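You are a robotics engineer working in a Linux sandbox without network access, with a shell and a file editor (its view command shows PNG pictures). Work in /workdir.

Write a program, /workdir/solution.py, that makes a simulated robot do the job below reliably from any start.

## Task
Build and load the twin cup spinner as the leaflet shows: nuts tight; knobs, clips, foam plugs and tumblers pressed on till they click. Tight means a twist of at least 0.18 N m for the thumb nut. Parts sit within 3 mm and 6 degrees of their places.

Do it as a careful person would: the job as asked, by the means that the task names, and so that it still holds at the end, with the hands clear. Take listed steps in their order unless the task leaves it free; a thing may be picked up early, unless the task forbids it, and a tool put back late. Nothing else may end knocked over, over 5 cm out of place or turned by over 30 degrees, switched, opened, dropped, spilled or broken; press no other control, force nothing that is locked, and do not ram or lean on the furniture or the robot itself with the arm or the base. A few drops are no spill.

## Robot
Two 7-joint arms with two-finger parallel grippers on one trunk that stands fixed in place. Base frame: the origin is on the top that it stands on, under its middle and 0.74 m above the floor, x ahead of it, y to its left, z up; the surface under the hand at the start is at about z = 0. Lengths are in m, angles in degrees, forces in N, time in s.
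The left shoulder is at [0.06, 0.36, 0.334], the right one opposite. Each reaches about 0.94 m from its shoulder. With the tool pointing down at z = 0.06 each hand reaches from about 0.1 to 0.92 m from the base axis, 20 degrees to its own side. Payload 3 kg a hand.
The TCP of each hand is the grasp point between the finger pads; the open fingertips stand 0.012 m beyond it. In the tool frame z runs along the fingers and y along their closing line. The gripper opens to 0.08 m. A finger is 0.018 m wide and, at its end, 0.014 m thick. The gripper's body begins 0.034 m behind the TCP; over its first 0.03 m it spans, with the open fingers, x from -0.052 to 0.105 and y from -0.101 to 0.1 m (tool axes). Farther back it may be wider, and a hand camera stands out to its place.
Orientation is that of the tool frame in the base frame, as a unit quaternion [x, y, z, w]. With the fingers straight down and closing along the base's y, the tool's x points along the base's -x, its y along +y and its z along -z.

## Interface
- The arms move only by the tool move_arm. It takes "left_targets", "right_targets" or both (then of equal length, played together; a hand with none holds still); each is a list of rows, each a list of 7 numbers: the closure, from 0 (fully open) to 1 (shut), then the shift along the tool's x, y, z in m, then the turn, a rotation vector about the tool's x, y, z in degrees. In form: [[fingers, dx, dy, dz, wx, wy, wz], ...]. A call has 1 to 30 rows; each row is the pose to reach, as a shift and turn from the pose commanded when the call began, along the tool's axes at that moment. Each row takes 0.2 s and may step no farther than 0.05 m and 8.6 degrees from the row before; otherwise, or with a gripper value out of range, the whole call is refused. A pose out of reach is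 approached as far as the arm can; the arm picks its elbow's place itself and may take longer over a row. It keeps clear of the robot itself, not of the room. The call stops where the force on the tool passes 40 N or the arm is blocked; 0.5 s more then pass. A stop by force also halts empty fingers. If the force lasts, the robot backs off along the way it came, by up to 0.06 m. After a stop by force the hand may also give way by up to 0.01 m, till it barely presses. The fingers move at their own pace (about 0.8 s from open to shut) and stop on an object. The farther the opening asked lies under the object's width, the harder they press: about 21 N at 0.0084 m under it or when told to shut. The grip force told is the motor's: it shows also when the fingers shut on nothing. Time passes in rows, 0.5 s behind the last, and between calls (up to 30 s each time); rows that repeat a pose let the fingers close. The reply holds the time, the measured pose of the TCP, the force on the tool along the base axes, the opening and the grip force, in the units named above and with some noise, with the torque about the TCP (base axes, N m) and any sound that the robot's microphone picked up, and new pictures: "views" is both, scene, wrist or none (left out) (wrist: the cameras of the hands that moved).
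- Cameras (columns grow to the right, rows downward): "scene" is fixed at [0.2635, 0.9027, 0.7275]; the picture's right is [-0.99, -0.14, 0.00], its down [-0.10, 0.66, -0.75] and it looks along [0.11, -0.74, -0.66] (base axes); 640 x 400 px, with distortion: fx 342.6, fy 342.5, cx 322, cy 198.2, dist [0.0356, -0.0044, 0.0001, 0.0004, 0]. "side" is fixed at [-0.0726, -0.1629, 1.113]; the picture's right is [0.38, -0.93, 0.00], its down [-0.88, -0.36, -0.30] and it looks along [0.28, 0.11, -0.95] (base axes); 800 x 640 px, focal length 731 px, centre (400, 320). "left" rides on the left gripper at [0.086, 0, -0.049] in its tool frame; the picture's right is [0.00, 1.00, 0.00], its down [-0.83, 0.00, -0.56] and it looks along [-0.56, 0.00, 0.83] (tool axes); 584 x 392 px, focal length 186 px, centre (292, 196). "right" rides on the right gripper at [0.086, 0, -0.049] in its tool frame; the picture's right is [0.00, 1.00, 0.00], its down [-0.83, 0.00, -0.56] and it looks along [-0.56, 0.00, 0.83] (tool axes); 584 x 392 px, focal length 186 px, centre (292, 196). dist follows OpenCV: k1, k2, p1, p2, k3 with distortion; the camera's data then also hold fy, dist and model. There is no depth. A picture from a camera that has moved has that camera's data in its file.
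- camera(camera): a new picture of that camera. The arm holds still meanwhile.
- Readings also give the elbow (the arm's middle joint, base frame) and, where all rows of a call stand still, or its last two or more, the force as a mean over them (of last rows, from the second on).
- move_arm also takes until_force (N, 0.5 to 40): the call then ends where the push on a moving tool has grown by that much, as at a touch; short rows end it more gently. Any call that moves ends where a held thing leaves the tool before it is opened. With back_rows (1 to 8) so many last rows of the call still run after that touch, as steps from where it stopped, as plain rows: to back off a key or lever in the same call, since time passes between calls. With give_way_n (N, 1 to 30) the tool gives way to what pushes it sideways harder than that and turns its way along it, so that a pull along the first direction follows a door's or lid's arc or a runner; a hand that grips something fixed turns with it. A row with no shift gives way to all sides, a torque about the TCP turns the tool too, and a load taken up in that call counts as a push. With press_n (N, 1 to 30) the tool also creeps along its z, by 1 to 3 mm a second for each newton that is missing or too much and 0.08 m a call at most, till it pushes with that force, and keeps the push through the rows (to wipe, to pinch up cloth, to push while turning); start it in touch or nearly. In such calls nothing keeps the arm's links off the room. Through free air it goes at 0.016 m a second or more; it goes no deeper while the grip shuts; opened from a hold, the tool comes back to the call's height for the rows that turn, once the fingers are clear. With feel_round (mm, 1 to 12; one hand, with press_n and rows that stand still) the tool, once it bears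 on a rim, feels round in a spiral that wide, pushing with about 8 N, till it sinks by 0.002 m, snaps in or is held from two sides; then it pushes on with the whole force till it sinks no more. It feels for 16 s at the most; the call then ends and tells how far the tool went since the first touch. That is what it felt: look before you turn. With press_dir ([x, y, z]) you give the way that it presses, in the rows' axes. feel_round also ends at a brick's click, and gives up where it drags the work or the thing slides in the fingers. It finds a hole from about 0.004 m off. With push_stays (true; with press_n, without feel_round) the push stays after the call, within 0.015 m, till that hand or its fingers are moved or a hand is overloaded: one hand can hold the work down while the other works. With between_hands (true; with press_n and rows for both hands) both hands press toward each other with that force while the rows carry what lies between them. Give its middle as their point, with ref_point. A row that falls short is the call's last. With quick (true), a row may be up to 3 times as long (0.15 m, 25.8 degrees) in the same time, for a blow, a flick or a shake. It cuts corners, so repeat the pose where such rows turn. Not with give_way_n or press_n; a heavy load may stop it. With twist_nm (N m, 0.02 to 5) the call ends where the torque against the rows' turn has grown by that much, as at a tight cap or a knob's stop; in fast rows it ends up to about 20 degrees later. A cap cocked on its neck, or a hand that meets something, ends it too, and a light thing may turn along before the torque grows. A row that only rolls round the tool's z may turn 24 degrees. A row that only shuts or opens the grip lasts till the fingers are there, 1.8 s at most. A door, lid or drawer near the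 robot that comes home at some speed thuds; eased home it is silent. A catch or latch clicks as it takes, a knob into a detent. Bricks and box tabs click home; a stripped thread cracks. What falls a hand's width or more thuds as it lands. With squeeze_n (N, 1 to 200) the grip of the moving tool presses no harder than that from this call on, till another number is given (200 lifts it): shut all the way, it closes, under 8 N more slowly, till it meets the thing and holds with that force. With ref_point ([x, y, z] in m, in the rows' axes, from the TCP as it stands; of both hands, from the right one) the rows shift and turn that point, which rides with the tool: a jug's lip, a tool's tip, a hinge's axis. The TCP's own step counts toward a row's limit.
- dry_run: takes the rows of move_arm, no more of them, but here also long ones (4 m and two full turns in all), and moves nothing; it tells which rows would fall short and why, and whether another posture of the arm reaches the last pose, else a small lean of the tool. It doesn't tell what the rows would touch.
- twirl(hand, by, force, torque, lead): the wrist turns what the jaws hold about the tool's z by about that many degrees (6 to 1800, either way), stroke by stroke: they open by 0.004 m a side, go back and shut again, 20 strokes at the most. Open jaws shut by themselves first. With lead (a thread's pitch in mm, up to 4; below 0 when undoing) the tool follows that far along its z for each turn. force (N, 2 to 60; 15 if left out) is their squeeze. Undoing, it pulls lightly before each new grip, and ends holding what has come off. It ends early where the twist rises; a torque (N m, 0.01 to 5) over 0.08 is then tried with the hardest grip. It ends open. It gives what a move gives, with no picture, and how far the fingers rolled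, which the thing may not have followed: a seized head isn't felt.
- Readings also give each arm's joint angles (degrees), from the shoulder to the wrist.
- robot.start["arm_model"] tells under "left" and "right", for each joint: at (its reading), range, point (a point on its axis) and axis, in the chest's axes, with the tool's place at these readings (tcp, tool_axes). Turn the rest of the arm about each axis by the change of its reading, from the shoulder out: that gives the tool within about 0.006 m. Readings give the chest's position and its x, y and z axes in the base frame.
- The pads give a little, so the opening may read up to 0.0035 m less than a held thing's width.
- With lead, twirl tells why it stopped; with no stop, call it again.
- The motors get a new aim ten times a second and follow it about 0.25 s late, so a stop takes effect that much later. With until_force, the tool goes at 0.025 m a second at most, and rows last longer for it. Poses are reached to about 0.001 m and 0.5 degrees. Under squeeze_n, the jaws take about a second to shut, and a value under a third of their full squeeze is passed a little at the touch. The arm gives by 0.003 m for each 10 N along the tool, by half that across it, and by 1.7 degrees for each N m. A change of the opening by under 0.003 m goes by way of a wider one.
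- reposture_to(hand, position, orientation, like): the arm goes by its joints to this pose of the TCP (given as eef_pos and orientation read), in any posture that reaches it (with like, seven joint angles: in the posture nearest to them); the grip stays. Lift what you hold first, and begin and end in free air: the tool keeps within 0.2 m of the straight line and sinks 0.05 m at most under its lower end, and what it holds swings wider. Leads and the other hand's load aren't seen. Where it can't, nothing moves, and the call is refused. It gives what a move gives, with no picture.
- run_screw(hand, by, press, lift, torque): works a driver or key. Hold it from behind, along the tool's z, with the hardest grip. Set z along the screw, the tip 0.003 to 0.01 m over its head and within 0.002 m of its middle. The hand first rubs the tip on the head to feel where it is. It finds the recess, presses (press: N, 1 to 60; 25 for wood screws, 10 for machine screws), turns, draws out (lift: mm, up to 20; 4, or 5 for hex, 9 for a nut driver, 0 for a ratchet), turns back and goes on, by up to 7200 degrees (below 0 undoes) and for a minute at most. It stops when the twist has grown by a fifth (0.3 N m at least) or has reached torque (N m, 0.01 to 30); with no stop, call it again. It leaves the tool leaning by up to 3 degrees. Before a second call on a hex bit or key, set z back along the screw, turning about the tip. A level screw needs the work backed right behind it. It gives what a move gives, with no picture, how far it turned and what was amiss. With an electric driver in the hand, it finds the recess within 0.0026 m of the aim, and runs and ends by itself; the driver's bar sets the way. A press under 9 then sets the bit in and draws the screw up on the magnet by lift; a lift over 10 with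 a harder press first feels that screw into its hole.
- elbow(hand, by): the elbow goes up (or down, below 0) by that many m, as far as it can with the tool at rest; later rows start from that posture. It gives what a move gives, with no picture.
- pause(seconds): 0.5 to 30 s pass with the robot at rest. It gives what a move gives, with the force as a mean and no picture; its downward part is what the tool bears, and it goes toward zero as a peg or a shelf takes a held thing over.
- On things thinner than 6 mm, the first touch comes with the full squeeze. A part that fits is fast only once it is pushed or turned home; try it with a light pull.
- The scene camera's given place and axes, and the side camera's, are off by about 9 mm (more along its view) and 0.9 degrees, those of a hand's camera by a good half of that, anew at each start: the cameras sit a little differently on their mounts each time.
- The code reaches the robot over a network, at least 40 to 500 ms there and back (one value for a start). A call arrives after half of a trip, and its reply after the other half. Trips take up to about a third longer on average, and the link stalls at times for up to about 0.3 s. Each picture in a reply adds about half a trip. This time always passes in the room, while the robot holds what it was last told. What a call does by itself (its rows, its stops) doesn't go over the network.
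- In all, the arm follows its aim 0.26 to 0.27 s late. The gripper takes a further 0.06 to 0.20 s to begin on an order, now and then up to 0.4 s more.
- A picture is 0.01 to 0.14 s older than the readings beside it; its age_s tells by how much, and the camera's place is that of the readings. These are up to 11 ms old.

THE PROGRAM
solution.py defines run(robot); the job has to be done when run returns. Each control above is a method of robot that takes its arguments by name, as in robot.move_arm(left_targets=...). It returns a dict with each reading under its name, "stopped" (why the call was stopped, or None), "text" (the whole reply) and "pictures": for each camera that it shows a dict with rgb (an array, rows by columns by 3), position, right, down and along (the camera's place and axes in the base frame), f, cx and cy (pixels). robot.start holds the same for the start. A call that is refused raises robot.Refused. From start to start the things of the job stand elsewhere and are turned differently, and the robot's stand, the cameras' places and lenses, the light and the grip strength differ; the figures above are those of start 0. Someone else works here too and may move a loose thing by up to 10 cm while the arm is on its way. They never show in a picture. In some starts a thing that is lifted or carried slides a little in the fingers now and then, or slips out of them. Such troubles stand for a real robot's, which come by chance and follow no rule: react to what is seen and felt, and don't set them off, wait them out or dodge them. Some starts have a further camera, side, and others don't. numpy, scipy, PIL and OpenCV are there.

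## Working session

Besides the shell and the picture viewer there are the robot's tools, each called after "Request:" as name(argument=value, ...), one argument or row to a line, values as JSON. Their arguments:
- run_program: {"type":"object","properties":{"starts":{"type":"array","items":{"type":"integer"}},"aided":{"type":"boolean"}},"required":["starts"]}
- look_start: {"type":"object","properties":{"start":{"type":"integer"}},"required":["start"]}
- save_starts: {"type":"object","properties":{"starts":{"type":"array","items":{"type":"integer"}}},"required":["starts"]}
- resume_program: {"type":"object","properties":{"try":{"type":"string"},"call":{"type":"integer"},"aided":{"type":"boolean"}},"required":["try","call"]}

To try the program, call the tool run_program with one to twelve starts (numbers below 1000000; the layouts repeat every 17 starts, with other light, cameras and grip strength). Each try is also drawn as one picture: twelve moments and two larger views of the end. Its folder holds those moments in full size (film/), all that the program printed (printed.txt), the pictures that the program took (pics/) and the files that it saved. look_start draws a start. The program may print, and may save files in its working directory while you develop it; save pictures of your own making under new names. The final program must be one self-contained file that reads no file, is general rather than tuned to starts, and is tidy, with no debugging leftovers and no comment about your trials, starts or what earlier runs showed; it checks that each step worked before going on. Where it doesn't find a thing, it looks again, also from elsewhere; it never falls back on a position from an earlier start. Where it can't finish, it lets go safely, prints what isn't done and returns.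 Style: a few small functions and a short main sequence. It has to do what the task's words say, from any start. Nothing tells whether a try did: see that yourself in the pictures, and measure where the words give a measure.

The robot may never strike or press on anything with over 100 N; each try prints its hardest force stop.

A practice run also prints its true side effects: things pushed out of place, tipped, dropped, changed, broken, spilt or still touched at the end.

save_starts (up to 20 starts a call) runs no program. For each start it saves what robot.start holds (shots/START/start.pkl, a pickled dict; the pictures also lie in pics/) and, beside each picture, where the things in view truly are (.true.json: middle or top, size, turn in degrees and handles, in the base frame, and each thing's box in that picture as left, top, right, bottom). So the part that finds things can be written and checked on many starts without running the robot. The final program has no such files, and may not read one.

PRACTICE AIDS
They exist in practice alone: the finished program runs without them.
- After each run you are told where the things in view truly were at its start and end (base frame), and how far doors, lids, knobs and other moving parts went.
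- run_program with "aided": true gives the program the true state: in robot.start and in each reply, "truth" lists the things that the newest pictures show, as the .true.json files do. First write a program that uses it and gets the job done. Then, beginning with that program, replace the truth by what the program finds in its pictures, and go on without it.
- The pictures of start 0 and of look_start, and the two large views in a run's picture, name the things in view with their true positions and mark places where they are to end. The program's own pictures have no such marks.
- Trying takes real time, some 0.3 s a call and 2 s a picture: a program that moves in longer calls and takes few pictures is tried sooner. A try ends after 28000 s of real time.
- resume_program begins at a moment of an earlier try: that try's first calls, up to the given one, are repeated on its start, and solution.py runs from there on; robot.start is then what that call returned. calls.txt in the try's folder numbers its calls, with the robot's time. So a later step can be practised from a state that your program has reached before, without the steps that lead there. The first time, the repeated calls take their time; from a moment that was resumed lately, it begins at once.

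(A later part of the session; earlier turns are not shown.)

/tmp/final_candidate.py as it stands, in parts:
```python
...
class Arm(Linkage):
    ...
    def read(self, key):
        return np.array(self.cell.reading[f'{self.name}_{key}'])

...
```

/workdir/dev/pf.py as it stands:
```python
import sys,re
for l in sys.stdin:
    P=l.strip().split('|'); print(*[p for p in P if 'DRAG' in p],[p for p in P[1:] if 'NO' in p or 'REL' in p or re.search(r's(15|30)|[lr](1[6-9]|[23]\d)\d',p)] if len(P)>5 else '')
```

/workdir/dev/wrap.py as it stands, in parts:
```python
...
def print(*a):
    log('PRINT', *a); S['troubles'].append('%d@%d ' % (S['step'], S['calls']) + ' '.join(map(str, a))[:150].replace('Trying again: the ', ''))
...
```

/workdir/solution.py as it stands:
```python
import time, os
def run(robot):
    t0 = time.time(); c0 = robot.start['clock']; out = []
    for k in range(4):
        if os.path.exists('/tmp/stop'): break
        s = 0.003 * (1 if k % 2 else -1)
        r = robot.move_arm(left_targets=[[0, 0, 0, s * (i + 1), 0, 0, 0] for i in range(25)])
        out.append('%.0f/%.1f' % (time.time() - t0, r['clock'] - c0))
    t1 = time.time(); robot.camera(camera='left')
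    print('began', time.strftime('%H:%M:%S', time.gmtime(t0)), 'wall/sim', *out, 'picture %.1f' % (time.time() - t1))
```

Request:
run_program(
  starts=[17,18,19,20,21,22,23,24,25,26],
  aided=true,
)

```text
start 17: the program ran to its end; ended at 23 s after 5 calls; force stops 0; side effects: none; picture: runs/053_start17/film.png
truly, at the start (base frame, m): spinner base plate middle [0.29, 0.096, 0.01], turned -97.0 degrees; support bridge middle [0.272, 0.49, 0.021], turned -97.0 degrees; spinner motor middle [0.209, 0.377, 0.048], turned -98.0 degrees; bearing saddle middle [0.471, 0.436, 0.015], turned -81.0 degrees; drip tray middle [0.165, -0.223, 0.008], turned -94.0 degrees; pink collar arm middle [0.411, -0.25, 0.027], turned 178.0 degrees; spinner motor middle [0.323, 0.382, 0.048], turned -73.0 degrees; bearing saddle middle [0.549, 0.403, 0.015], turned -91.0 degrees; drip tray middle [0.3, -0.225, 0.008], turned -77.0 degrees; green collar arm middle [0.469, -0.252, 0.027], turned -2.0 degrees; speed knob middle [0.395, 0.336, 0.009], turned -102.0 degrees; keeper clip middle [0.492, 0.333, 0.027], turned -70.0 degrees; pink foam plug middle [0.248, -0.354, 0.064], turned -84.0 degrees; black skinny tumbler middle [0.343, -0.444, 0.065], turned -110.0 degrees; speed knob middle [0.392, 0.429, 0.009], turned -91.0 degrees; keeper clip middle [0.477, 0.392, 0.027], turned -85.0 degrees
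truly, at the end (base frame, m): spinner base plate middle [0.29, 0.096, 0.01], turned -97.0 degrees; support bridge middle [0.272, 0.49, 0.021], turned -97.0 degrees; spinner motor middle [0.209, 0.377, 0.048], turned -98.0 degrees; bearing saddle middle [0.471, 0.436, 0.015], turned -81.0 degrees; drip tray middle [0.165, -0.223, 0.008], turned -94.0 degrees; pink collar arm middle [0.411, -0.25, 0.027], turned 178.0 degrees; spinner motor middle [0.323, 0.382, 0.048], turned -73.0 degrees; bearing saddle middle [0.549, 0.403, 0.015], turned -91.0 degrees; drip tray middle [0.3, -0.225, 0.008], turned -77.0 degrees; green collar arm middle [0.469, -0.252, 0.027], turned -2.0 degrees; speed knob middle [0.395, 0.336, 0.009], turned -102.0 degrees; keeper clip middle [0.492, 0.333, 0.027], turned -70.0 degrees; pink foam plug middle [0.248, -0.354, 0.064], turned -84.0 degrees; black skinny tumbler middle [0.343, -0.444, 0.065], turned -110.0 degrees; speed knob middle [0.392, 0.429, 0.009], turned -91.0 degrees; keeper clip middle [0.477, 0.392, 0.027], turned -85.0 degrees
began 14:45:09 wall/sim 9/5.7 17/11.3 24/17.1 31/22.7 picture 1.7

start 18: the program ran to its end; ended at 25 s after 5 calls; force stops 0; side effects: none; picture: runs/053_start18/film.png
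truly, at the start (base frame, m): spinner base plate middle [0.288, 0.081, 0.01], turned -76.0 degrees; support bridge middle [0.31, 0.501, 0.021], turned -86.0 degrees; spinner motor middle [0.218, 0.377, 0.048], turned -62.0 degrees; bearing saddle middle [0.469, 0.437, 0.015], turned -106.0 degrees; drip tray middle [0.183, -0.233, 0.008], turned -109.0 degrees; pink collar arm middle [0.446, -0.23, 0.027], turned -178.0 degrees; spinner motor middle [0.321, 0.4, 0.048], turned -89.0 degrees; bearing saddle middle [0.485, 0.504, 0.015], turned -115.0 degrees; drip tray middle [0.325, -0.227, 0.008], turned -80.0 degrees; green collar arm middle [0.504, -0.228, 0.027], turned 2.0 degrees; speed knob middle [0.482, 0.2, 0.009], turned -110.0 degrees; keeper clip middle [0.483, 0.313, 0.027], turned -87.0 degrees; pink foam plug middle [0.247, -0.373, 0.064], turned -128.0 degrees; black skinny tumbler middle [0.333, -0.444, 0.065], turned -108.0 degrees; speed knob middle [0.4, 0.394, 0.009], turned -102.0 degrees; keeper clip middle [0.513, 0.379, 0.027], turned -129.0 degrees
truly, at the end (base frame, m): spinner base plate middle [0.288, 0.081, 0.01], turned -76.0 degrees; support bridge middle [0.31, 0.501, 0.021], turned -86.0 degrees; spinner motor middle [0.218, 0.377, 0.048], turned -62.0 degrees; bearing saddle middle [0.469, 0.437, 0.015], turned -106.0 degrees; drip tray middle [0.183, -0.233, 0.008], turned -109.0 degrees; pink collar arm middle [0.446, -0.23, 0.027], turned -178.0 degrees; spinner motor middle [0.321, 0.4, 0.048], turned -89.0 degrees; bearing saddle middle [0.485, 0.504, 0.015], turned -115.0 degrees; drip tray middle [0.325, -0.227, 0.008], turned -80.0 degrees; green collar arm middle [0.504, -0.228, 0.027], turned 2.0 degrees; speed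 knob middle [0.482, 0.2, 0.009], turned -110.0 degrees; keeper clip middle [0.483, 0.313, 0.027], turned -87.0 degrees; pink foam plug middle [0.247, -0.373, 0.064], turned -128.0 degrees; black skinny tumbler middle [0.333, -0.444, 0.065], turned -108.0 degrees; speed knob middle [0.4, 0.394, 0.009], turned -102.0 degrees; keeper clip middle [0.513, 0.379, 0.027], turned -129.0 degrees
began 14:45:20 wall/sim 8/5.9 15/11.9 22/17.9 31/24.1 picture 2.2

start 19: the program ran to its end; ended at 24 s after 5 calls; force stops 0; side effects: none; picture: runs/053_start19/film.png
truly, at the start (base frame, m): spinner base plate middle [0.354, -0.407, 0.01], turned -90.0 degrees; support bridge middle [0.193, 0.001, 0.021], turned -91.0 degrees; spinner motor middle [0.18, -0.185, 0.048], turned -68.0 degrees; bearing saddle middle [0.505, -0.021, 0.015], turned -94.0 degrees; drip tray middle [0.122, -0.699, 0.008], turned -77.0 degrees; pink collar arm middle [0.451, -0.744, 0.027], turned 176.0 degrees; spinner motor middle [0.353, -0.127, 0.048], turned -86.0 degrees; bearing saddle middle [0.486, 0.035, 0.015], turned -93.0 degrees; drip tray middle [0.265, -0.72, 0.008], turned -75.0 degrees; green collar arm middle [0.509, -0.748, 0.027], turned -4.0 degrees; speed knob middle [0.291, -0.129, 0.009], turned -58.0 degrees; keeper clip middle [0.511, -0.165, 0.027], turned -99.0 degrees; pink foam plug middle [0.166, -0.826, 0.064], turned -65.0 degrees; black skinny tumbler middle [0.224, -0.938, 0.065], turned -120.0 degrees; speed knob middle [0.425, -0.124, 0.009], turned -114.0 degrees; keeper clip middle [0.597, -0.148, 0.027], turned -74.0 degrees
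truly, at the end (base frame, m): spinner base plate middle [0.354, -0.407, 0.01], turned -90.0 degrees; support bridge middle [0.193, 0.001, 0.021], turned -91.0 degrees; spinner motor middle [0.18, -0.185, 0.048], turned -68.0 degrees; bearing saddle middle [0.505, -0.021, 0.015], turned -94.0 degrees; drip tray middle [0.122, -0.699, 0.008], turned -77.0 degrees; pink collar arm middle [0.451, -0.744, 0.027], turned 176.0 degrees; spinner motor middle [0.353, -0.127, 0.048], turned -86.0 degrees; bearing saddle middle [0.486, 0.035, 0.015], turned -93.0 degrees; drip tray middle [0.265, -0.72, 0.008], turned -75.0 degrees; green collar arm middle [0.509, -0.748, 0.027], turned -4.0 degrees; speed knob middle [0.291, -0.129, 0.009], turned -58.0 degrees; keeper clip middle [0.511, -0.165, 0.027], turned -99.0 degrees; pink foam plug middle [0.166, -0.826, 0.064], turned -65.0 degrees; black skinny tumbler middle [0.224, -0.938, 0.065], turned -120.0 degrees; speed knob middle [0.425, -0.124, 0.009], turned -114.0 degrees; keeper clip middle [0.597, -0.148, 0.027], turned -74.0 degrees
began 14:43:48 wall/sim 7/5.8 17/11.6 25/17.8 34/23.8 picture 3.7

start 20: the program ran to its end; ended at 23 s after 5 calls; force stops 0; side effects: none; picture: runs/053_start20/film.png
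truly, at the start (base frame, m): spinner base plate middle [0.371, -0.203, 0.01], turned -98.0 degrees; support bridge middle [0.277, 0.191, 0.021], turned -91.0 degrees; spinner motor middle [0.185, 0.054, 0.048], turned -109.0 degrees; bearing saddle middle [0.45, 0.175, 0.015], turned -90.0 degrees; drip tray middle [0.262, -0.502, 0.008], turned -96.0 degrees; pink collar arm middle [0.478, -0.553, 0.027], turned 159.0 degrees; spinner motor middle [0.329, 0.082, 0.048], turned -91.0 degrees; bearing saddle middle [0.56, 0.145, 0.015], turned -79.0 degrees; drip tray middle [0.356, -0.533, 0.008], turned -94.0 degrees; green collar arm middle [0.532, -0.573, 0.027], turned -21.0 degrees; speed knob middle [0.422, 0.027, 0.009], turned -87.0 degrees; keeper clip middle [0.478, 0.044, 0.027], turned -84.0 degrees; pink foam plug middle [0.208, -0.621, 0.064], turned -111.0 degrees; black skinny tumbler middle [0.318, -0.725, 0.065], turned -101.0 degrees; speed knob middle [0.413, 0.068, 0.009], turned -106.0 degrees; keeper clip middle [0.475, 0.094, 0.027], turned -84.0 degrees
truly, at the end (base frame, m): spinner base plate middle [0.371, -0.203, 0.01], turned -98.0 degrees; support bridge middle [0.277, 0.191, 0.021], turned -91.0 degrees; spinner motor middle [0.185, 0.054, 0.048], turned -109.0 degrees; bearing saddle middle [0.45, 0.175, 0.015], turned -90.0 degrees; drip tray middle [0.262, -0.502, 0.008], turned -96.0 degrees; pink collar arm middle [0.478, -0.553, 0.027], turned 159.0 degrees; spinner motor middle [0.329, 0.082, 0.048], turned -91.0 degrees; bearing saddle middle [0.56, 0.145, 0.015], turned -79.0 degrees; drip tray middle [0.356, -0.533, 0.008], turned -94.0 degrees; green collar arm middle [0.532, -0.573, 0.027], turned -21.0 degrees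; speed knob middle [0.422, 0.027, 0.009], turned -87.0 degrees; keeper clip middle [0.478, 0.044, 0.027], turned -84.0 degrees; pink foam plug middle [0.208, -0.621, 0.064], turned -111.0 degrees; black skinny tumbler middle [0.318, -0.725, 0.065], turned -101.0 degrees; speed knob middle [0.413, 0.068, 0.009], turned -106.0 degrees; keeper clip middle [0.475, 0.094, 0.027], turned -84.0 degrees
began 14:44:40 wall/sim 6/5.6 13/11.2 22/16.9 31/22.5 picture 2.3

start 21: the program ran to its end; ended at 23 s after 5 calls; force stops 0; side effects: none; picture: runs/053_start21/film.png
truly, at the start (base frame, m): spinner base plate middle [0.349, -0.422, 0.01], turned -98.0 degrees; support bridge middle [0.313, 0.004, 0.021], turned -95.0 degrees; spinner motor middle [0.203, -0.139, 0.048], turned -93.0 degrees; bearing saddle middle [0.567, -0.048, 0.015], turned -99.0 degrees; drip tray middle [0.161, -0.728, 0.008], turned -55.0 degrees; pink collar arm middle [0.441, -0.754, 0.027], turned -176.0 degrees; spinner motor middle [0.302, -0.119, 0.048], turned -102.0 degrees; bearing saddle middle [0.575, 0.001, 0.015], turned -102.0 degrees; drip tray middle [0.285, -0.732, 0.008], turned -99.0 degrees; green collar arm middle [0.499, -0.75, 0.027], turned 4.0 degrees; speed knob middle [0.394, -0.153, 0.009], turned -109.0 degrees; keeper clip middle [0.559, -0.167, 0.027], turned -99.0 degrees; pink foam plug middle [0.155, -0.861, 0.064], turned -77.0 degrees; black skinny tumbler middle [0.193, -0.955, 0.065], turned -108.0 degrees; speed knob middle [0.439, -0.19, 0.009], turned -68.0 degrees; keeper clip middle [0.491, -0.147, 0.027], turned -88.0 degrees
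truly, at the end (base frame, m): spinner base plate middle [0.349, -0.422, 0.01], turned -98.0 degrees; support bridge middle [0.313, 0.004, 0.021], turned -95.0 degrees; spinner motor middle [0.203, -0.139, 0.048], turned -93.0 degrees; bearing saddle middle [0.567, -0.048, 0.015], turned -99.0 degrees; drip tray middle [0.161, -0.728, 0.008], turned -55.0 degrees; pink collar arm middle [0.441, -0.754, 0.027], turned -176.0 degrees; spinner motor middle [0.302, -0.119, 0.048], turned -102.0 degrees; bearing saddle middle [0.575, 0.001, 0.015], turned -102.0 degrees; drip tray middle [0.285, -0.732, 0.008], turned -99.0 degrees; green collar arm middle [0.499, -0.75, 0.027], turned 4.0 degrees; speed knob middle [0.394, -0.153, 0.009], turned -109.0 degrees; keeper clip middle [0.559, -0.167, 0.027], turned -99.0 degrees; pink foam plug middle [0.155, -0.861, 0.064], turned -77.0 degrees; black skinny tumbler middle [0.193, -0.955, 0.065], turned -108.0 degrees; speed knob middle [0.439, -0.19, 0.009], turned -68.0 degrees; keeper clip middle [0.491, -0.147, 0.027], turned -88.0 degrees
began 14:43:46 wall/sim 7/5.7 16/11.3 24/17.0 34/22.6 picture 3.6

start 22: the program ran to its end; ended at 22 s after 5 calls; force stops 0; side effects: none; picture: runs/053_start22/film.png
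truly, at the start (base frame, m): spinner base plate middle [0.348, -0.414, 0.01], turned -76.0 degrees; support bridge middle [0.285, -0.008, 0.021], turned -80.0 degrees; spinner motor middle [0.184, -0.116, 0.048], turned -100.0 degrees; bearing saddle middle [0.428, -0.039, 0.015], turned -93.0 degrees; drip tray middle [0.146, -0.671, 0.008], turned -82.0 degrees; pink collar arm middle [0.413, -0.744, 0.027], turned 176.0 degrees; spinner motor middle [0.346, -0.119, 0.048], turned -93.0 degrees; bearing saddle middle [0.544, 0.03, 0.015], turned -91.0 degrees; drip tray middle [0.256, -0.715, 0.008], turned -109.0 degrees; green collar arm middle [0.471, -0.748, 0.027], turned -4.0 degrees; speed knob middle [0.438, -0.17, 0.009], turned -89.0 degrees; keeper clip middle [0.527, -0.166, 0.027], turned -61.0 degrees; pink foam plug middle [0.168, -0.873, 0.064], turned -57.0 degrees; black skinny tumbler middle [0.435, -0.974, 0.065], turned -112.0 degrees; speed knob middle [0.412, -0.099, 0.009], turned -78.0 degrees; keeper clip middle [0.514, -0.09, 0.027], turned -103.0 degrees
truly, at the end (base frame, m): spinner base plate middle [0.348, -0.414, 0.01], turned -76.0 degrees; support bridge middle [0.285, -0.008, 0.021], turned -80.0 degrees; spinner motor middle [0.184, -0.116, 0.048], turned -100.0 degrees; bearing saddle middle [0.428, -0.039, 0.015], turned -93.0 degrees; drip tray middle [0.146, -0.671, 0.008], turned -82.0 degrees; pink collar arm middle [0.413, -0.744, 0.027], turned 176.0 degrees; spinner motor middle [0.346, -0.119, 0.048], turned -93.0 degrees; bearing saddle middle [0.544, 0.03, 0.015], turned -91.0 degrees; drip tray middle [0.256, -0.715, 0.008], turned -109.0 degrees; green collar arm middle [0.471, -0.748, 0.027], turned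 -4.0 degrees; speed knob middle [0.438, -0.17, 0.009], turned -89.0 degrees; keeper clip middle [0.527, -0.166, 0.027], turned -61.0 degrees; pink foam plug middle [0.168, -0.873, 0.064], turned -57.0 degrees; black skinny tumbler middle [0.435, -0.974, 0.065], turned -112.0 degrees; speed knob middle [0.412, -0.099, 0.009], turned -78.0 degrees; keeper clip middle [0.514, -0.09, 0.027], turned -103.0 degrees
began 14:44:31 wall/sim 10/5.6 17/11.2 24/16.8 31/22.4 picture 2.0

start 23: the program ran to its end; ended at 24 s after 5 calls; force stops 0; side effects: none; picture: runs/053_start23/film.png
truly, at the start (base frame, m): spinner base plate middle [0.25, -0.381, 0.01], turned -98.0 degrees; support bridge middle [0.251, 0.046, 0.021], turned -100.0 degrees; spinner motor middle [0.121, -0.064, 0.048], turned -106.0 degrees; bearing saddle middle [0.41, 0.017, 0.015], turned -99.0 degrees; drip tray middle [0.209, -0.674, 0.008], turned -90.0 degrees; pink collar arm middle [0.359, -0.699, 0.027], turned -176.0 degrees; spinner motor middle [0.277, -0.059, 0.048], turned -93.0 degrees; bearing saddle middle [0.395, 0.08, 0.015], turned -95.0 degrees; drip tray middle [0.29, -0.67, 0.008], turned -90.0 degrees; green collar arm middle [0.417, -0.695, 0.027], turned 4.0 degrees; speed knob middle [0.423, -0.113, 0.009], turned -99.0 degrees; keeper clip middle [0.422, -0.169, 0.027], turned -89.0 degrees; pink foam plug middle [0.087, -0.695, 0.064], turned -88.0 degrees; black skinny tumbler middle [0.368, -0.918, 0.065], turned -93.0 degrees; speed knob middle [0.405, -0.026, 0.009], turned -79.0 degrees; keeper clip middle [0.481, -0.098, 0.027], turned -88.0 degrees
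truly, at the end (base frame, m): spinner base plate middle [0.25, -0.381, 0.01], turned -98.0 degrees; support bridge middle [0.251, 0.046, 0.021], turned -100.0 degrees; spinner motor middle [0.121, -0.064, 0.048], turned -106.0 degrees; bearing saddle middle [0.41, 0.017, 0.015], turned -99.0 degrees; drip tray middle [0.209, -0.674, 0.008], turned -90.0 degrees; pink collar arm middle [0.359, -0.699, 0.027], turned -176.0 degrees; spinner motor middle [0.277, -0.059, 0.048], turned -93.0 degrees; bearing saddle middle [0.395, 0.08, 0.015], turned -95.0 degrees; drip tray middle [0.29, -0.67, 0.008], turned -90.0 degrees; green collar arm middle [0.417, -0.695, 0.027], turned 4.0 degrees; speed knob middle [0.423, -0.113, 0.009], turned -99.0 degrees; keeper clip middle [0.422, -0.169, 0.027], turned -89.0 degrees; pink foam plug middle [0.087, -0.695, 0.064], turned -88.0 degrees; black skinny tumbler middle [0.368, -0.918, 0.065], turned -93.0 degrees; speed knob middle [0.405, -0.026, 0.009], turned -79.0 degrees; keeper clip middle [0.481, -0.098, 0.027], turned -88.0 degrees
began 14:44:42 wall/sim 6/5.8 14/11.6 23/17.5 29/23.4 picture 2.5

start 24: the program ran to its end; ended at 23 s after 5 calls; force stops 0; side effects: none; picture: runs/053_start24/film.png
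truly, at the start (base frame, m): spinner base plate middle [0.341, 0.077, 0.01], turned -104.0 degrees; support bridge middle [0.315, 0.49, 0.021], turned -90.0 degrees; spinner motor middle [0.204, 0.388, 0.048], turned -82.0 degrees; bearing saddle middle [0.462, 0.447, 0.015], turned -100.0 degrees; drip tray middle [0.187, -0.223, 0.008], turned -97.0 degrees; pink collar arm middle [0.479, -0.243, 0.027], turned 162.0 degrees; spinner motor middle [0.341, 0.373, 0.048], turned -101.0 degrees; bearing saddle middle [0.572, 0.447, 0.015], turned -111.0 degrees; drip tray middle [0.292, -0.235, 0.008], turned -90.0 degrees; green collar arm middle [0.534, -0.261, 0.027], turned -18.0 degrees; speed knob middle [0.408, 0.342, 0.009], turned -91.0 degrees; keeper clip middle [0.494, 0.327, 0.027], turned -84.0 degrees; pink foam plug middle [0.258, -0.354, 0.064], turned -73.0 degrees; black skinny tumbler middle [0.23, -0.45, 0.065], turned -95.0 degrees; speed knob middle [0.419, 0.384, 0.009], turned -85.0 degrees; keeper clip middle [0.566, 0.393, 0.027], turned -101.0 degrees
truly, at the end (base frame, m): spinner base plate middle [0.341, 0.077, 0.01], turned -104.0 degrees; support bridge middle [0.315, 0.49, 0.021], turned -90.0 degrees; spinner motor middle [0.204, 0.388, 0.048], turned -82.0 degrees; bearing saddle middle [0.462, 0.447, 0.015], turned -100.0 degrees; drip tray middle [0.187, -0.223, 0.008], turned -97.0 degrees; pink collar arm middle [0.479, -0.243, 0.027], turned 162.0 degrees; spinner motor middle [0.341, 0.373, 0.048], turned -101.0 degrees; bearing saddle middle [0.572, 0.447, 0.015], turned -111.0 degrees; drip tray middle [0.292, -0.235, 0.008], turned -90.0 degrees; green collar arm middle [0.534, -0.261, 0.027], turned -18.0 degrees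; speed knob middle [0.408, 0.342, 0.009], turned -91.0 degrees; keeper clip middle [0.494, 0.327, 0.027], turned -84.0 degrees; pink foam plug middle [0.258, -0.354, 0.064], turned -73.0 degrees; black skinny tumbler middle [0.23, -0.45, 0.065], turned -95.0 degrees; speed knob middle [0.419, 0.384, 0.009], turned -85.0 degrees; keeper clip middle [0.566, 0.393, 0.027], turned -101.0 degrees
began 14:44:38 wall/sim 7/5.6 14/11.2 23/16.8 29/22.4 picture 2.0

start 25: the program ran to its end; ended at 23 s after 5 calls; force stops 0; side effects: none; picture: runs/053_start25/film.png
truly, at the start (base frame, m): spinner base plate middle [0.365, -0.32, 0.01], turned -98.0 degrees; support bridge middle [0.308, 0.109, 0.021], turned -91.0 degrees; spinner motor middle [0.184, 0.006, 0.048], turned -90.0 degrees; bearing saddle middle [0.548, 0.013, 0.015], turned -102.0 degrees; drip tray middle [0.155, -0.617, 0.008], turned -83.0 degrees; pink collar arm middle [0.449, -0.631, 0.027], turned -180.0 degrees; spinner motor middle [0.334, -0.014, 0.048], turned -100.0 degrees; bearing saddle middle [0.457, 0.152, 0.015], turned -125.0 degrees; drip tray middle [0.357, -0.612, 0.008], turned -77.0 degrees; green collar arm middle [0.507, -0.63, 0.027], turned 0.0 degrees; speed knob middle [0.415, -0.049, 0.009], turned -87.0 degrees; keeper clip middle [0.485, -0.057, 0.027], turned -109.0 degrees; pink foam plug middle [0.24, -0.759, 0.064], turned -65.0 degrees; black skinny tumbler middle [0.391, -0.872, 0.065], turned -124.0 degrees; speed knob middle [0.401, 0.025, 0.009], turned -84.0 degrees; keeper clip middle [0.478, 0.009, 0.027], turned -77.0 degrees
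truly, at the end (base frame, m): spinner base plate middle [0.365, -0.32, 0.01], turned -98.0 degrees; support bridge middle [0.308, 0.109, 0.021], turned -91.0 degrees; spinner motor middle [0.184, 0.006, 0.048], turned -90.0 degrees; bearing saddle middle [0.548, 0.013, 0.015], turned -102.0 degrees; drip tray middle [0.155, -0.617, 0.008], turned -83.0 degrees; pink collar arm middle [0.449, -0.631, 0.027], turned -180.0 degrees; spinner motor middle [0.334, -0.014, 0.048], turned -100.0 degrees; bearing saddle middle [0.457, 0.152, 0.015], turned -125.0 degrees; drip tray middle [0.357, -0.612, 0.008], turned -77.0 degrees; green collar arm middle [0.507, -0.63, 0.027], turned 0.0 degrees; speed knob middle [0.415, -0.049, 0.009], turned -87.0 degrees; keeper clip middle [0.485, -0.057, 0.027], turned -109.0 degrees; pink foam plug middle [0.24, -0.759, 0.064], turned -65.0 degrees; black skinny tumbler middle [0.391, -0.872, 0.065], turned -124.0 degrees; speed knob middle [0.401, 0.025, 0.009], turned -84.0 degrees; keeper clip middle [0.478, 0.009, 0.027], turned -77.0 degrees
began 14:43:46 wall/sim 7/5.7 17/11.3 27/16.9 34/22.6 picture 2.9

start 26: the program ran to its end; ended at 22 s after 5 calls; force stops 0; side effects: none; picture: runs/053_start26/film.png
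truly, at the start (base frame, m): spinner base plate middle [0.358, -0.41, 0.01], turned -85.0 degrees; support bridge middle [0.297, 0.003, 0.021], turned -97.0 degrees; spinner motor middle [0.163, -0.105, 0.048], turned -79.0 degrees; bearing saddle middle [0.423, -0.035, 0.015], turned -56.0 degrees; drip tray middle [0.141, -0.643, 0.008], turned -56.0 degrees; pink collar arm middle [0.456, -0.755, 0.027], turned 173.0 degrees; spinner motor middle [0.29, -0.11, 0.048], turned -98.0 degrees; bearing saddle middle [0.517, 0.044, 0.015], turned -79.0 degrees; drip tray middle [0.289, -0.711, 0.008], turned -58.0 degrees; green collar arm middle [0.514, -0.762, 0.027], turned -7.0 degrees; speed knob middle [0.392, -0.158, 0.009], turned -67.0 degrees; keeper clip middle [0.489, -0.177, 0.027], turned -81.0 degrees; pink foam plug middle [0.273, -0.853, 0.064], turned -96.0 degrees; black skinny tumbler middle [0.185, -0.885, 0.065], turned -100.0 degrees; speed knob middle [0.472, -0.087, 0.009], turned -111.0 degrees; keeper clip middle [0.526, -0.084, 0.027], turned -80.0 degrees
truly, at the end (base frame, m): spinner base plate middle [0.358, -0.41, 0.01], turned -85.0 degrees; support bridge middle [0.297, 0.003, 0.021], turned -97.0 degrees; spinner motor middle [0.163, -0.105, 0.048], turned -79.0 degrees; bearing saddle middle [0.423, -0.035, 0.015], turned -56.0 degrees; drip tray middle [0.141, -0.643, 0.008], turned -56.0 degrees; pink collar arm middle [0.456, -0.755, 0.027], turned 173.0 degrees; spinner motor middle [0.29, -0.11, 0.048], turned -98.0 degrees; bearing saddle middle [0.517, 0.044, 0.015], turned -79.0 degrees; drip tray middle [0.289, -0.711, 0.008], turned -58.0 degrees; green collar arm middle [0.514, -0.762, 0.027], turned -7.0 degrees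; speed knob middle [0.392, -0.158, 0.009], turned -67.0 degrees; keeper clip middle [0.489, -0.177, 0.027], turned -81.0 degrees; pink foam plug middle [0.273, -0.853, 0.064], turned -96.0 degrees; black skinny tumbler middle [0.185, -0.885, 0.065], turned -100.0 degrees; speed knob middle [0.472, -0.087, 0.009], turned -111.0 degrees; keeper clip middle [0.526, -0.084, 0.027], turned -80.0 degrees
began 14:43:44 wall/sim 7/5.6 15/11.2 22/16.7 30/22.3 picture 2.3
```

```bash
cd /workdir; python dev/pf.py < /tmp/p1.out; tail -3 /tmp/p1.out | cut -c1-300; cat /tmp/g3.out | cut -c1-250
```

```text
0 22 DRAG [34. 32.] 0 ['mot l133 75/75 REL', 'nut l45 27/27 s30 l55 27', 'nut l74 54/54 s30 l168 -27']
1 21 DRAG [ 79. -15.] -12 ['mot l114 75/75 REL', 'nut l21 27/27 REL', 'nut r48 -18/-18 s30 r89 -27']
2 19 DRAG [-14.  -3.] 3 ['nut r76 36/36 s15 r85 54', 'tra r60 15/15 REL', 'arm r21 15/14 REL', 'cli l5 -15/-15 REL', 'cli r174 45/45']
3 17 DRAG [-15.  -1.] 3 ['tra r167 45/45 REL', 'arm r177 30/31 REL', 'plu r160 -30/61']
4 21 DRAG [-10.  -1.] 2 ['nut l58 -18/-18 s15 r92 54', 'arm r77 0/-1 REL', 'cli l15 -30/-30 REL', 'cli r171 45/45']
5 28 DRAG [-4. 14.] -5 ['sad l9 0/0 REL', 'arm r66 30/29 REL', 'cli r-2 0/0 REL', 'cli r162 45/45']
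6 24 DRAG [72. -9.] 2 ['tra r129 30/30 REL', 'arm r83 15/14 REL', 'cli l21 -30/-30 REL', 'cli r189 45/45']
7 23 DRAG [2. 2.] 5 ['mot l133 75/75 REL', 'nut l19 36/36 s30 l55 27']
8 16 DRAG [-15.  -1.] 3 ['nut l63 18/18 s30 l60 0', 'sad l65 45/45 REL', 'tra r42 30/30 REL', 'arm r23 15/14 REL']
6 24 DRAG [72. -9.] 2|mot r41 45/45|mot l83 0/0|bri r97 30/30|nut r38 18/18 s45 l47 -18|nut l31 45/45 s75 l41 -27|nut l84 -18/-18 s22 l67 9|kno r33 30/30|kno l42 -15/-15|sad l24 15/15|sad r115 45/45|tra r121 15/15|tra r129 30/30 REL|tra r79 45/45|arm r104 30/30|arm r83 15/14 REL|arm r115 53/54|cli l
7 23 DRAG [2. 2.] 5|mot r10 -30/-30|mot l133 75/75 REL|mot l42 45/45|bri l29 30/30|nut l19 36/36 s30 l55 27|nut l69 54/54 s45 l141 -27|nut l35 36/36 s45 r48 -18|kno l43 15/15|kno l64 30/30|sad l26 30/30|sad l24 30/30|tra l14 0/0|tra l28 15/15|arm r23 15/15|arm r30 0/0|cli l29 0/0|cli l42 30/30|plu r
8 16 DRAG [-15.  -1.] 3|mot r20 45/45|mot l58 15/15|bri r62 30/30|nut r16 36/36 s75 r39 36|nut r24 45/45 s75 r71 54|nut l63 18/18 s30 l60 0|kno r23 15/15|kno l9 0/0|sad l11 0/0|sad l65 45/45 REL|sad l22 15/15|tra r59 15/15|tra r42 30/30 REL|tra l70 30/30|arm r90 30/30|arm r23 15/14 REL|arm l38 16/15
102 8 0s plausible False | knob r58 w21 15/15>0 | DONE
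102 14 1s plausible True | RUB r [-34. -61.   0.] tilt 0 | pink arm l63 w22 -3/-1>1 | pink arm r31 w30 31/30>0 | DONE
103 1 2s plausible True | plausible True | knob l19 w21 15/15>0 | motor l170 w44 -45/-45>0 | motor l7 w48 15/15>0 | DONE
104 6 1s plausible True | RUB r [-30.  63.   0.] tilt 40 | nut l43 w25 -18/-18>0 | DONE
104 16 3s plausible True | RUB l [-4. 70.  0.] tilt -20 | clip l68 w7 0/0>90 | clip r61 w46 -23/68>0 | clip l9 w46 -15/-15>0 | clip r171 w24 45/45>0 | DONE
105 10 4s plausible True | clip l46 w7 0/0>90 | RUB r [-22.  66.   0.] tilt 0 | saddle r38 w30 45/-26>90 | saddle r52 w36 45/-26>0 | saddle l17 w36 15/15>0 | DONE
108 6 0s plausible False
108 12 0s plausible False
108 15 1s plausible True | plausible True | clip l59 w7 -15/-15>90 | clip l57 w46 -22/68>0 | clip l23 w46 15/15>0 | DONE
116 6 0s plausible False
116 8 3s plausible False | RUB l [-34.  61.   0.] tilt -20 | knob r43 w21 45/-26>0 | knob l21 w21 15/15>0 | DONE
116 10 1s plausible True | saddle l58 w30 45/-26>90 | saddle l56 w36 -23/49>0 | saddle l6 w36 -15/-15>0 | saddle l33 w36 15/15>0 | DONE
```

```bash
cd /workdir; cat src/*.py > solution.py; python - <<'E'
import ast,re,collections
s=open('solution.py').read(); t=ast.parse(s)
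words=collections.Counter(re.findall(r'[A-Za-z_]\w*',s))
names=set()
for n in ast.walk(t):
    if isinstance(n,(ast.FunctionDef,ast.ClassDef)): names.add(n.name)
    if isinstance(n,ast.Name) and isinstance(n.ctx,ast.Store): names.add(n.id)
    if isinstance(n,ast.Attribute) and isinstance(n.ctx,ast.Store): names.add(n.attr)
print('once',[n for n in names if words[n]<2])
import builtins
defined=names|{a.arg for n in ast.walk(t) if isinstance(n,ast.arguments) for a in n.args+n.kwonlyargs+[x for x in (n.vararg,n.kwarg) if x]}|set(dir(builtins))|{'itertools','re','cached_property','cv2','np','inv','norm','cdist','Rotation','trouble','refusal'}
print('undefined',{n.id for n in ast.walk(t) if isinstance(n,ast.Name)}-defined)
import symtable
def walk(tb):
    for c in tb.get_children():
        for sy in c.get_symbols():
            if sy.is_global() and sy.get_name() not in top and not hasattr(builtins,sy.get_name()): print('no global',sy.get_name(),c.get_name())
        walk(c)
tb=symtable.symtable(s,'s','exec'); top={x.get_name() for x in tb.get_symbols() if x.is_assigned() or x.is_imported() or x.is_namespace()}; walk(tb)
for f in ast.walk(t):
    if isinstance(f,ast.FunctionDef):
        used={n.id for n in ast.walk(f) if isinstance(n,ast.Name) and isinstance(n.ctx,ast.Load)}
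        un=[a.arg for a in f.args.args if a.arg not in used and a.arg!='self']+[n.id for n in ast.walk(f) if isinstance(n,ast.Name) and isinstance(n.ctx,ast.Store) and n.id not in used and n.id!='_']
        if un: print('unused in',f.name,un)
E
awk 'length>120{print FILENAME":"FNR": "$0}' src/*.py; head -c 600 runs/050_start119/calls.txt; python dev/pf.py < /tmp/p1.out | tail -8
```

```text
once []
undefined set()
src/20_parts.py:18:             solids.append(Solid((x - length, x + length), (lane + y - width, lane + y + width), (7, 10), colour='black'))
src/25_kinds.py:120:         self.unsure = False  # after a mishap, a plain cylinder's open end may be either, and a collar arm may have rolled
src/30_kin.py:86:         """Postures that reach these poses, on every branch and for many angles of the last joint, and whose they are."""
src/30_kin.py:133:         return 0.35 * np.maximum(19 - self.slack(postures), 0) ** 2 + elbow + abs(postures) @ (0.05, 0, 0.15, 0, 0.15, 0, 0)
src/40_arm.py:56:         self.load, self.hold, self.held_gap = None, None, 0  # what the hand holds, its pose in the tool frame, its width
src/40_arm.py:169:                                    orientation=Rotation.from_matrix(tool[:3, :3]).as_quat().tolist(), like=posture.tolist())
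src/40_arm.py:177:         bulge, sag = norm(path - np.linspace(*path[[0, -1]], 7), axis=1).max(), path[[0, -1], 2].min() - path[:, 2].min()
src/50_vision.py:132:         for picture, piece in itertools.product(pictures, [thing] + thing.riders + [None] * bool(calibrate and reach < 6)):
src/60_plan.py:50:     """The tool's pose for letting go of a part; if it is low and the hand would lie too flat, it is left to rock down."""
src/60_plan.py:93:             self.known[key] = [Way(self, k, arm, cost, posture) for k, cost, posture in zip(live[which], costs, postures)]
src/60_plan.py:119:     others, outline = [thing for thing in cell.obstacles(part) if thing.name != 'bench'], apply(rest, part.shape.corners)
src/60_plan.py:156:     """By how many quarter turns a part must be righted; one for a collar arm that lies on anything but rack or bench."""
src/60_plan.py:247:     room = clearance(above, [thing for thing in cell.obstacles(part) if thing.name != 'bench'], 100) if len(shifts) else []
src/70_survey.py:24:     for arm, _, posture, tool in sorted(options, key=lambda o: o[1] + distance_in_joints(o[0].other.posture, o[0].other.home)):
src/70_survey.py:58:         response = -(picture.sample(picture.grain, pixels) * facing(unit(picture.project(points + along) - pixels))).real
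src/70_survey.py:69:         response = edge_response(pictures, middle + distances[:, None, None] * outward + offsets[:, None] * along, along)
src/70_survey.py:71:         cell.room[name] = wall(middle + outward * (distances[response.argmax()] if response.max() > 0.15 else so_far), outward)
src/70_survey.py:131:                              (90, 50, 280, 60, 0), (190, -30, 290, 190, 0), (-90, 60, 280, -70, 0)]) * (1, side, 1, 1, side)
src/70_survey.py:196:     """The merit and the pose of the best match for a part that may lie in any way; near and plain poses are preferred."""
src/80_skills.py:276:     """Presses the load in, lightly at first and feeling round if it bears on a rim; tells whether it got to its depth."""
src/80_skills.py:439:                      for grasp in grasps([stud + rise * Z], 6, spin(Z, yaw) @ unit(shifts[k]), pitches, cost=abs(yaw) / 3)]
src/80_skills.py:440:             cost, way, _ = plan_move(cell, *(Site(cell, cell.plate, holds, place) for place in (cell.plate.pose, goals[k])))
src/90_main.py:69:     """Takes one of these parts, first any that lies on the plate; returns the way on and whether it leads to the goal."""
1 1.9 s reposture_to
2 3.5 s reposture_to
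3 3.6 s camera
4 6.5 s reposture_to
5 9.3 s reposture_to
6 10.9 s reposture_to
7 11.0 s camera
8 16.4 s reposture_to
9 16.5 s camera
10 19.1 s reposture_to
11 21.4 s reposture_to
12 24.3 s reposture_to
13 26.0 s reposture_to
14 26.1 s camera
15 29.6 s reposture_to
16 29.7 s camera
17 33.5 s reposture_to
18 36.4 s reposture_to
19 36.5 s camera
20 39.6 s reposture_to
21 42.8 s reposture_to
22 45.2 s reposture_to
23 45.3 s camera
24 47.8 s reposture_to
25 50.2 s reposture_to
26 50.3 s camera
27 53.3 s reposture_to
28 53.4 s camera
29 59.5 s reposture_to
35 28 DRAG [-4. 14.] -5 ['sad l9 0/0 REL', 'arm r66 30/29 REL', 'cli r-2 0/0 REL', 'cli r162 45/45']
6 24 DRAG [72. -9.] 2 ['tra r129 30/30 REL', 'arm r83 15/14 REL', 'cli l21 -30/-30 REL', 'cli r189 45/45']
7 23 DRAG [2. 2.] 5 ['mot l133 75/75 REL', 'nut l19 36/36 s30 l55 27']
8 16 DRAG [-15.  -1.] 3 ['nut l63 18/18 s30 l60 0', 'sad l65 45/45 REL', 'tra r42 30/30 REL', 'arm r23 15/14 REL']
9 14 DRAG [0. 0.] 0 ['nut r21 36/36 s30 l44 -27', 'arm r38 15/14 REL']
10 18 DRAG [12. -1.] 0 ['sad l0 0/0 REL', 'tra r51 15/15 REL', 'arm r16 15/14 REL', 'cli r191 45/45']
11 29 DRAG [-21.  -8.] -2 ['nut r1 0/0 REL', 'cli r38 15/15 REL', 'cli l-5 0/0 REL', 'plu r32 30/30 REL', 'tra r111 45/45 REL', 'arm r37 30/29 REL', 'arm r247 46/47']
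12 18 DRAG [-26.   0.] 3 ['arm r17 15/14 REL', 'cli r28 30/30 REL', 'cli r174 45/45']
```

```bash
cd /workdir; for r in runs/050_*; do echo $r $(tail -1 $r/calls.txt | cut -c1-60) pics $(ls $r/pics/*.png 2>/dev/null | wc -l) $(grep '== step' $r/log.txt | awk '{printf "%s:%s ", $5, $2}') $(grep '== step' $r/log.txt | tail -1 | awk '{print "cpu",$NF}'); done; sed -n 300,312p runs/050_start119/calls.txt | cut -c1-200
```

```text
runs/050_start119 1255 2404.4 s reposture_to pics 0 0:97 0:165 1:207 2:253 3:344 4:398 4:440 5:842 5:884 6:1288 6:1329 7:1640 8:1687 9:1733 10:1774 11:1817 12:1857 13:1904 14:1949 15:2016 16:2074 17:2127 18:2190 19:2255 20:2327 cpu 174
runs/050_start120 1166 2338.3 s reposture_to pics 0 0:97 0:236 1:236 2:278 3:363 4:406 4:452 5:723 5:770 6:1195 6:1241 7:1558 8:1599 9:1643 10:1686 11:1723 12:1769 13:1822 14:1886 15:1948 16:2006 17:2063 18:2128 19:2193 20:2262 cpu 192
runs/050_start121 1488 3090.0 s reposture_to pics 0 0:92 0:183 1:183 2:427 3:529 4:585 4:626 5:867 5:918 6:1245 6:1298 7:2049 8:2106 9:2154 10:2235 11:2298 12:2344 13:2477 14:2559 15:2663 16:2722 17:2844 18:2909 19:2963 20:3027 cpu 374
runs/050_start124 1208 2501.6 s reposture_to pics 0 0:90 0:211 1:211 2:261 3:311 4:363 4:406 5:652 5:701 6:988 6:1038 7:1567 8:1624 9:1679 10:1730 11:1830 12:1878 13:1921 14:1980 15:2072 16:2145 17:2260 18:2319 19:2369 20:2437 cpu 197
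runs/050_start125 1723 3544.9 s reposture_to pics 0 0:103 0:459 1:459 2:509 3:603 4:708 4:754 5:1203 5:1247 6:1604 6:1654 7:2435 8:2493 9:2544 10:2589 11:2652 12:2697 13:2798 14:2866 15:3001 16:3088 17:3282 18:3348 19:3402 20:3476 cpu 302
runs/050_start133 1152 2270.5 s reposture_to pics 0 0:95 0:166 1:166 2:213 3:254 4:295 4:348 5:577 5:623 6:882 6:930 7:1228 8:1274 9:1308 10:1346 11:1424 12:1563 13:1669 14:1792 15:1880 16:1941 17:2017 18:2069 19:2124 20:2188 cpu 190
runs/050_start135 1143 2304.4 s reposture_to pics 0 0:91 0:151 1:151 2:192 3:244 4:294 4:338 5:606 5:652 6:895 6:934 7:1256 8:1310 9:1354 10:1396 11:1436 12:1500 13:1694 14:1797 15:1900 16:1970 17:2019 18:2086 19:2157 20:2229 cpu 173
300 563.1 s move_arm
301 563.9 s move_arm
302 565.5 s move_arm
303 566.4 s move_arm
304 567.3 s reposture_to
305 567.4 s camera
306 573.1 s move_arm
307 574.3 s move_arm
308 576.1 s move_arm
309 578.6 s move_arm
310 580.6 s move_arm
311 583.0 s move_arm
312 584.9 s move_arm
```

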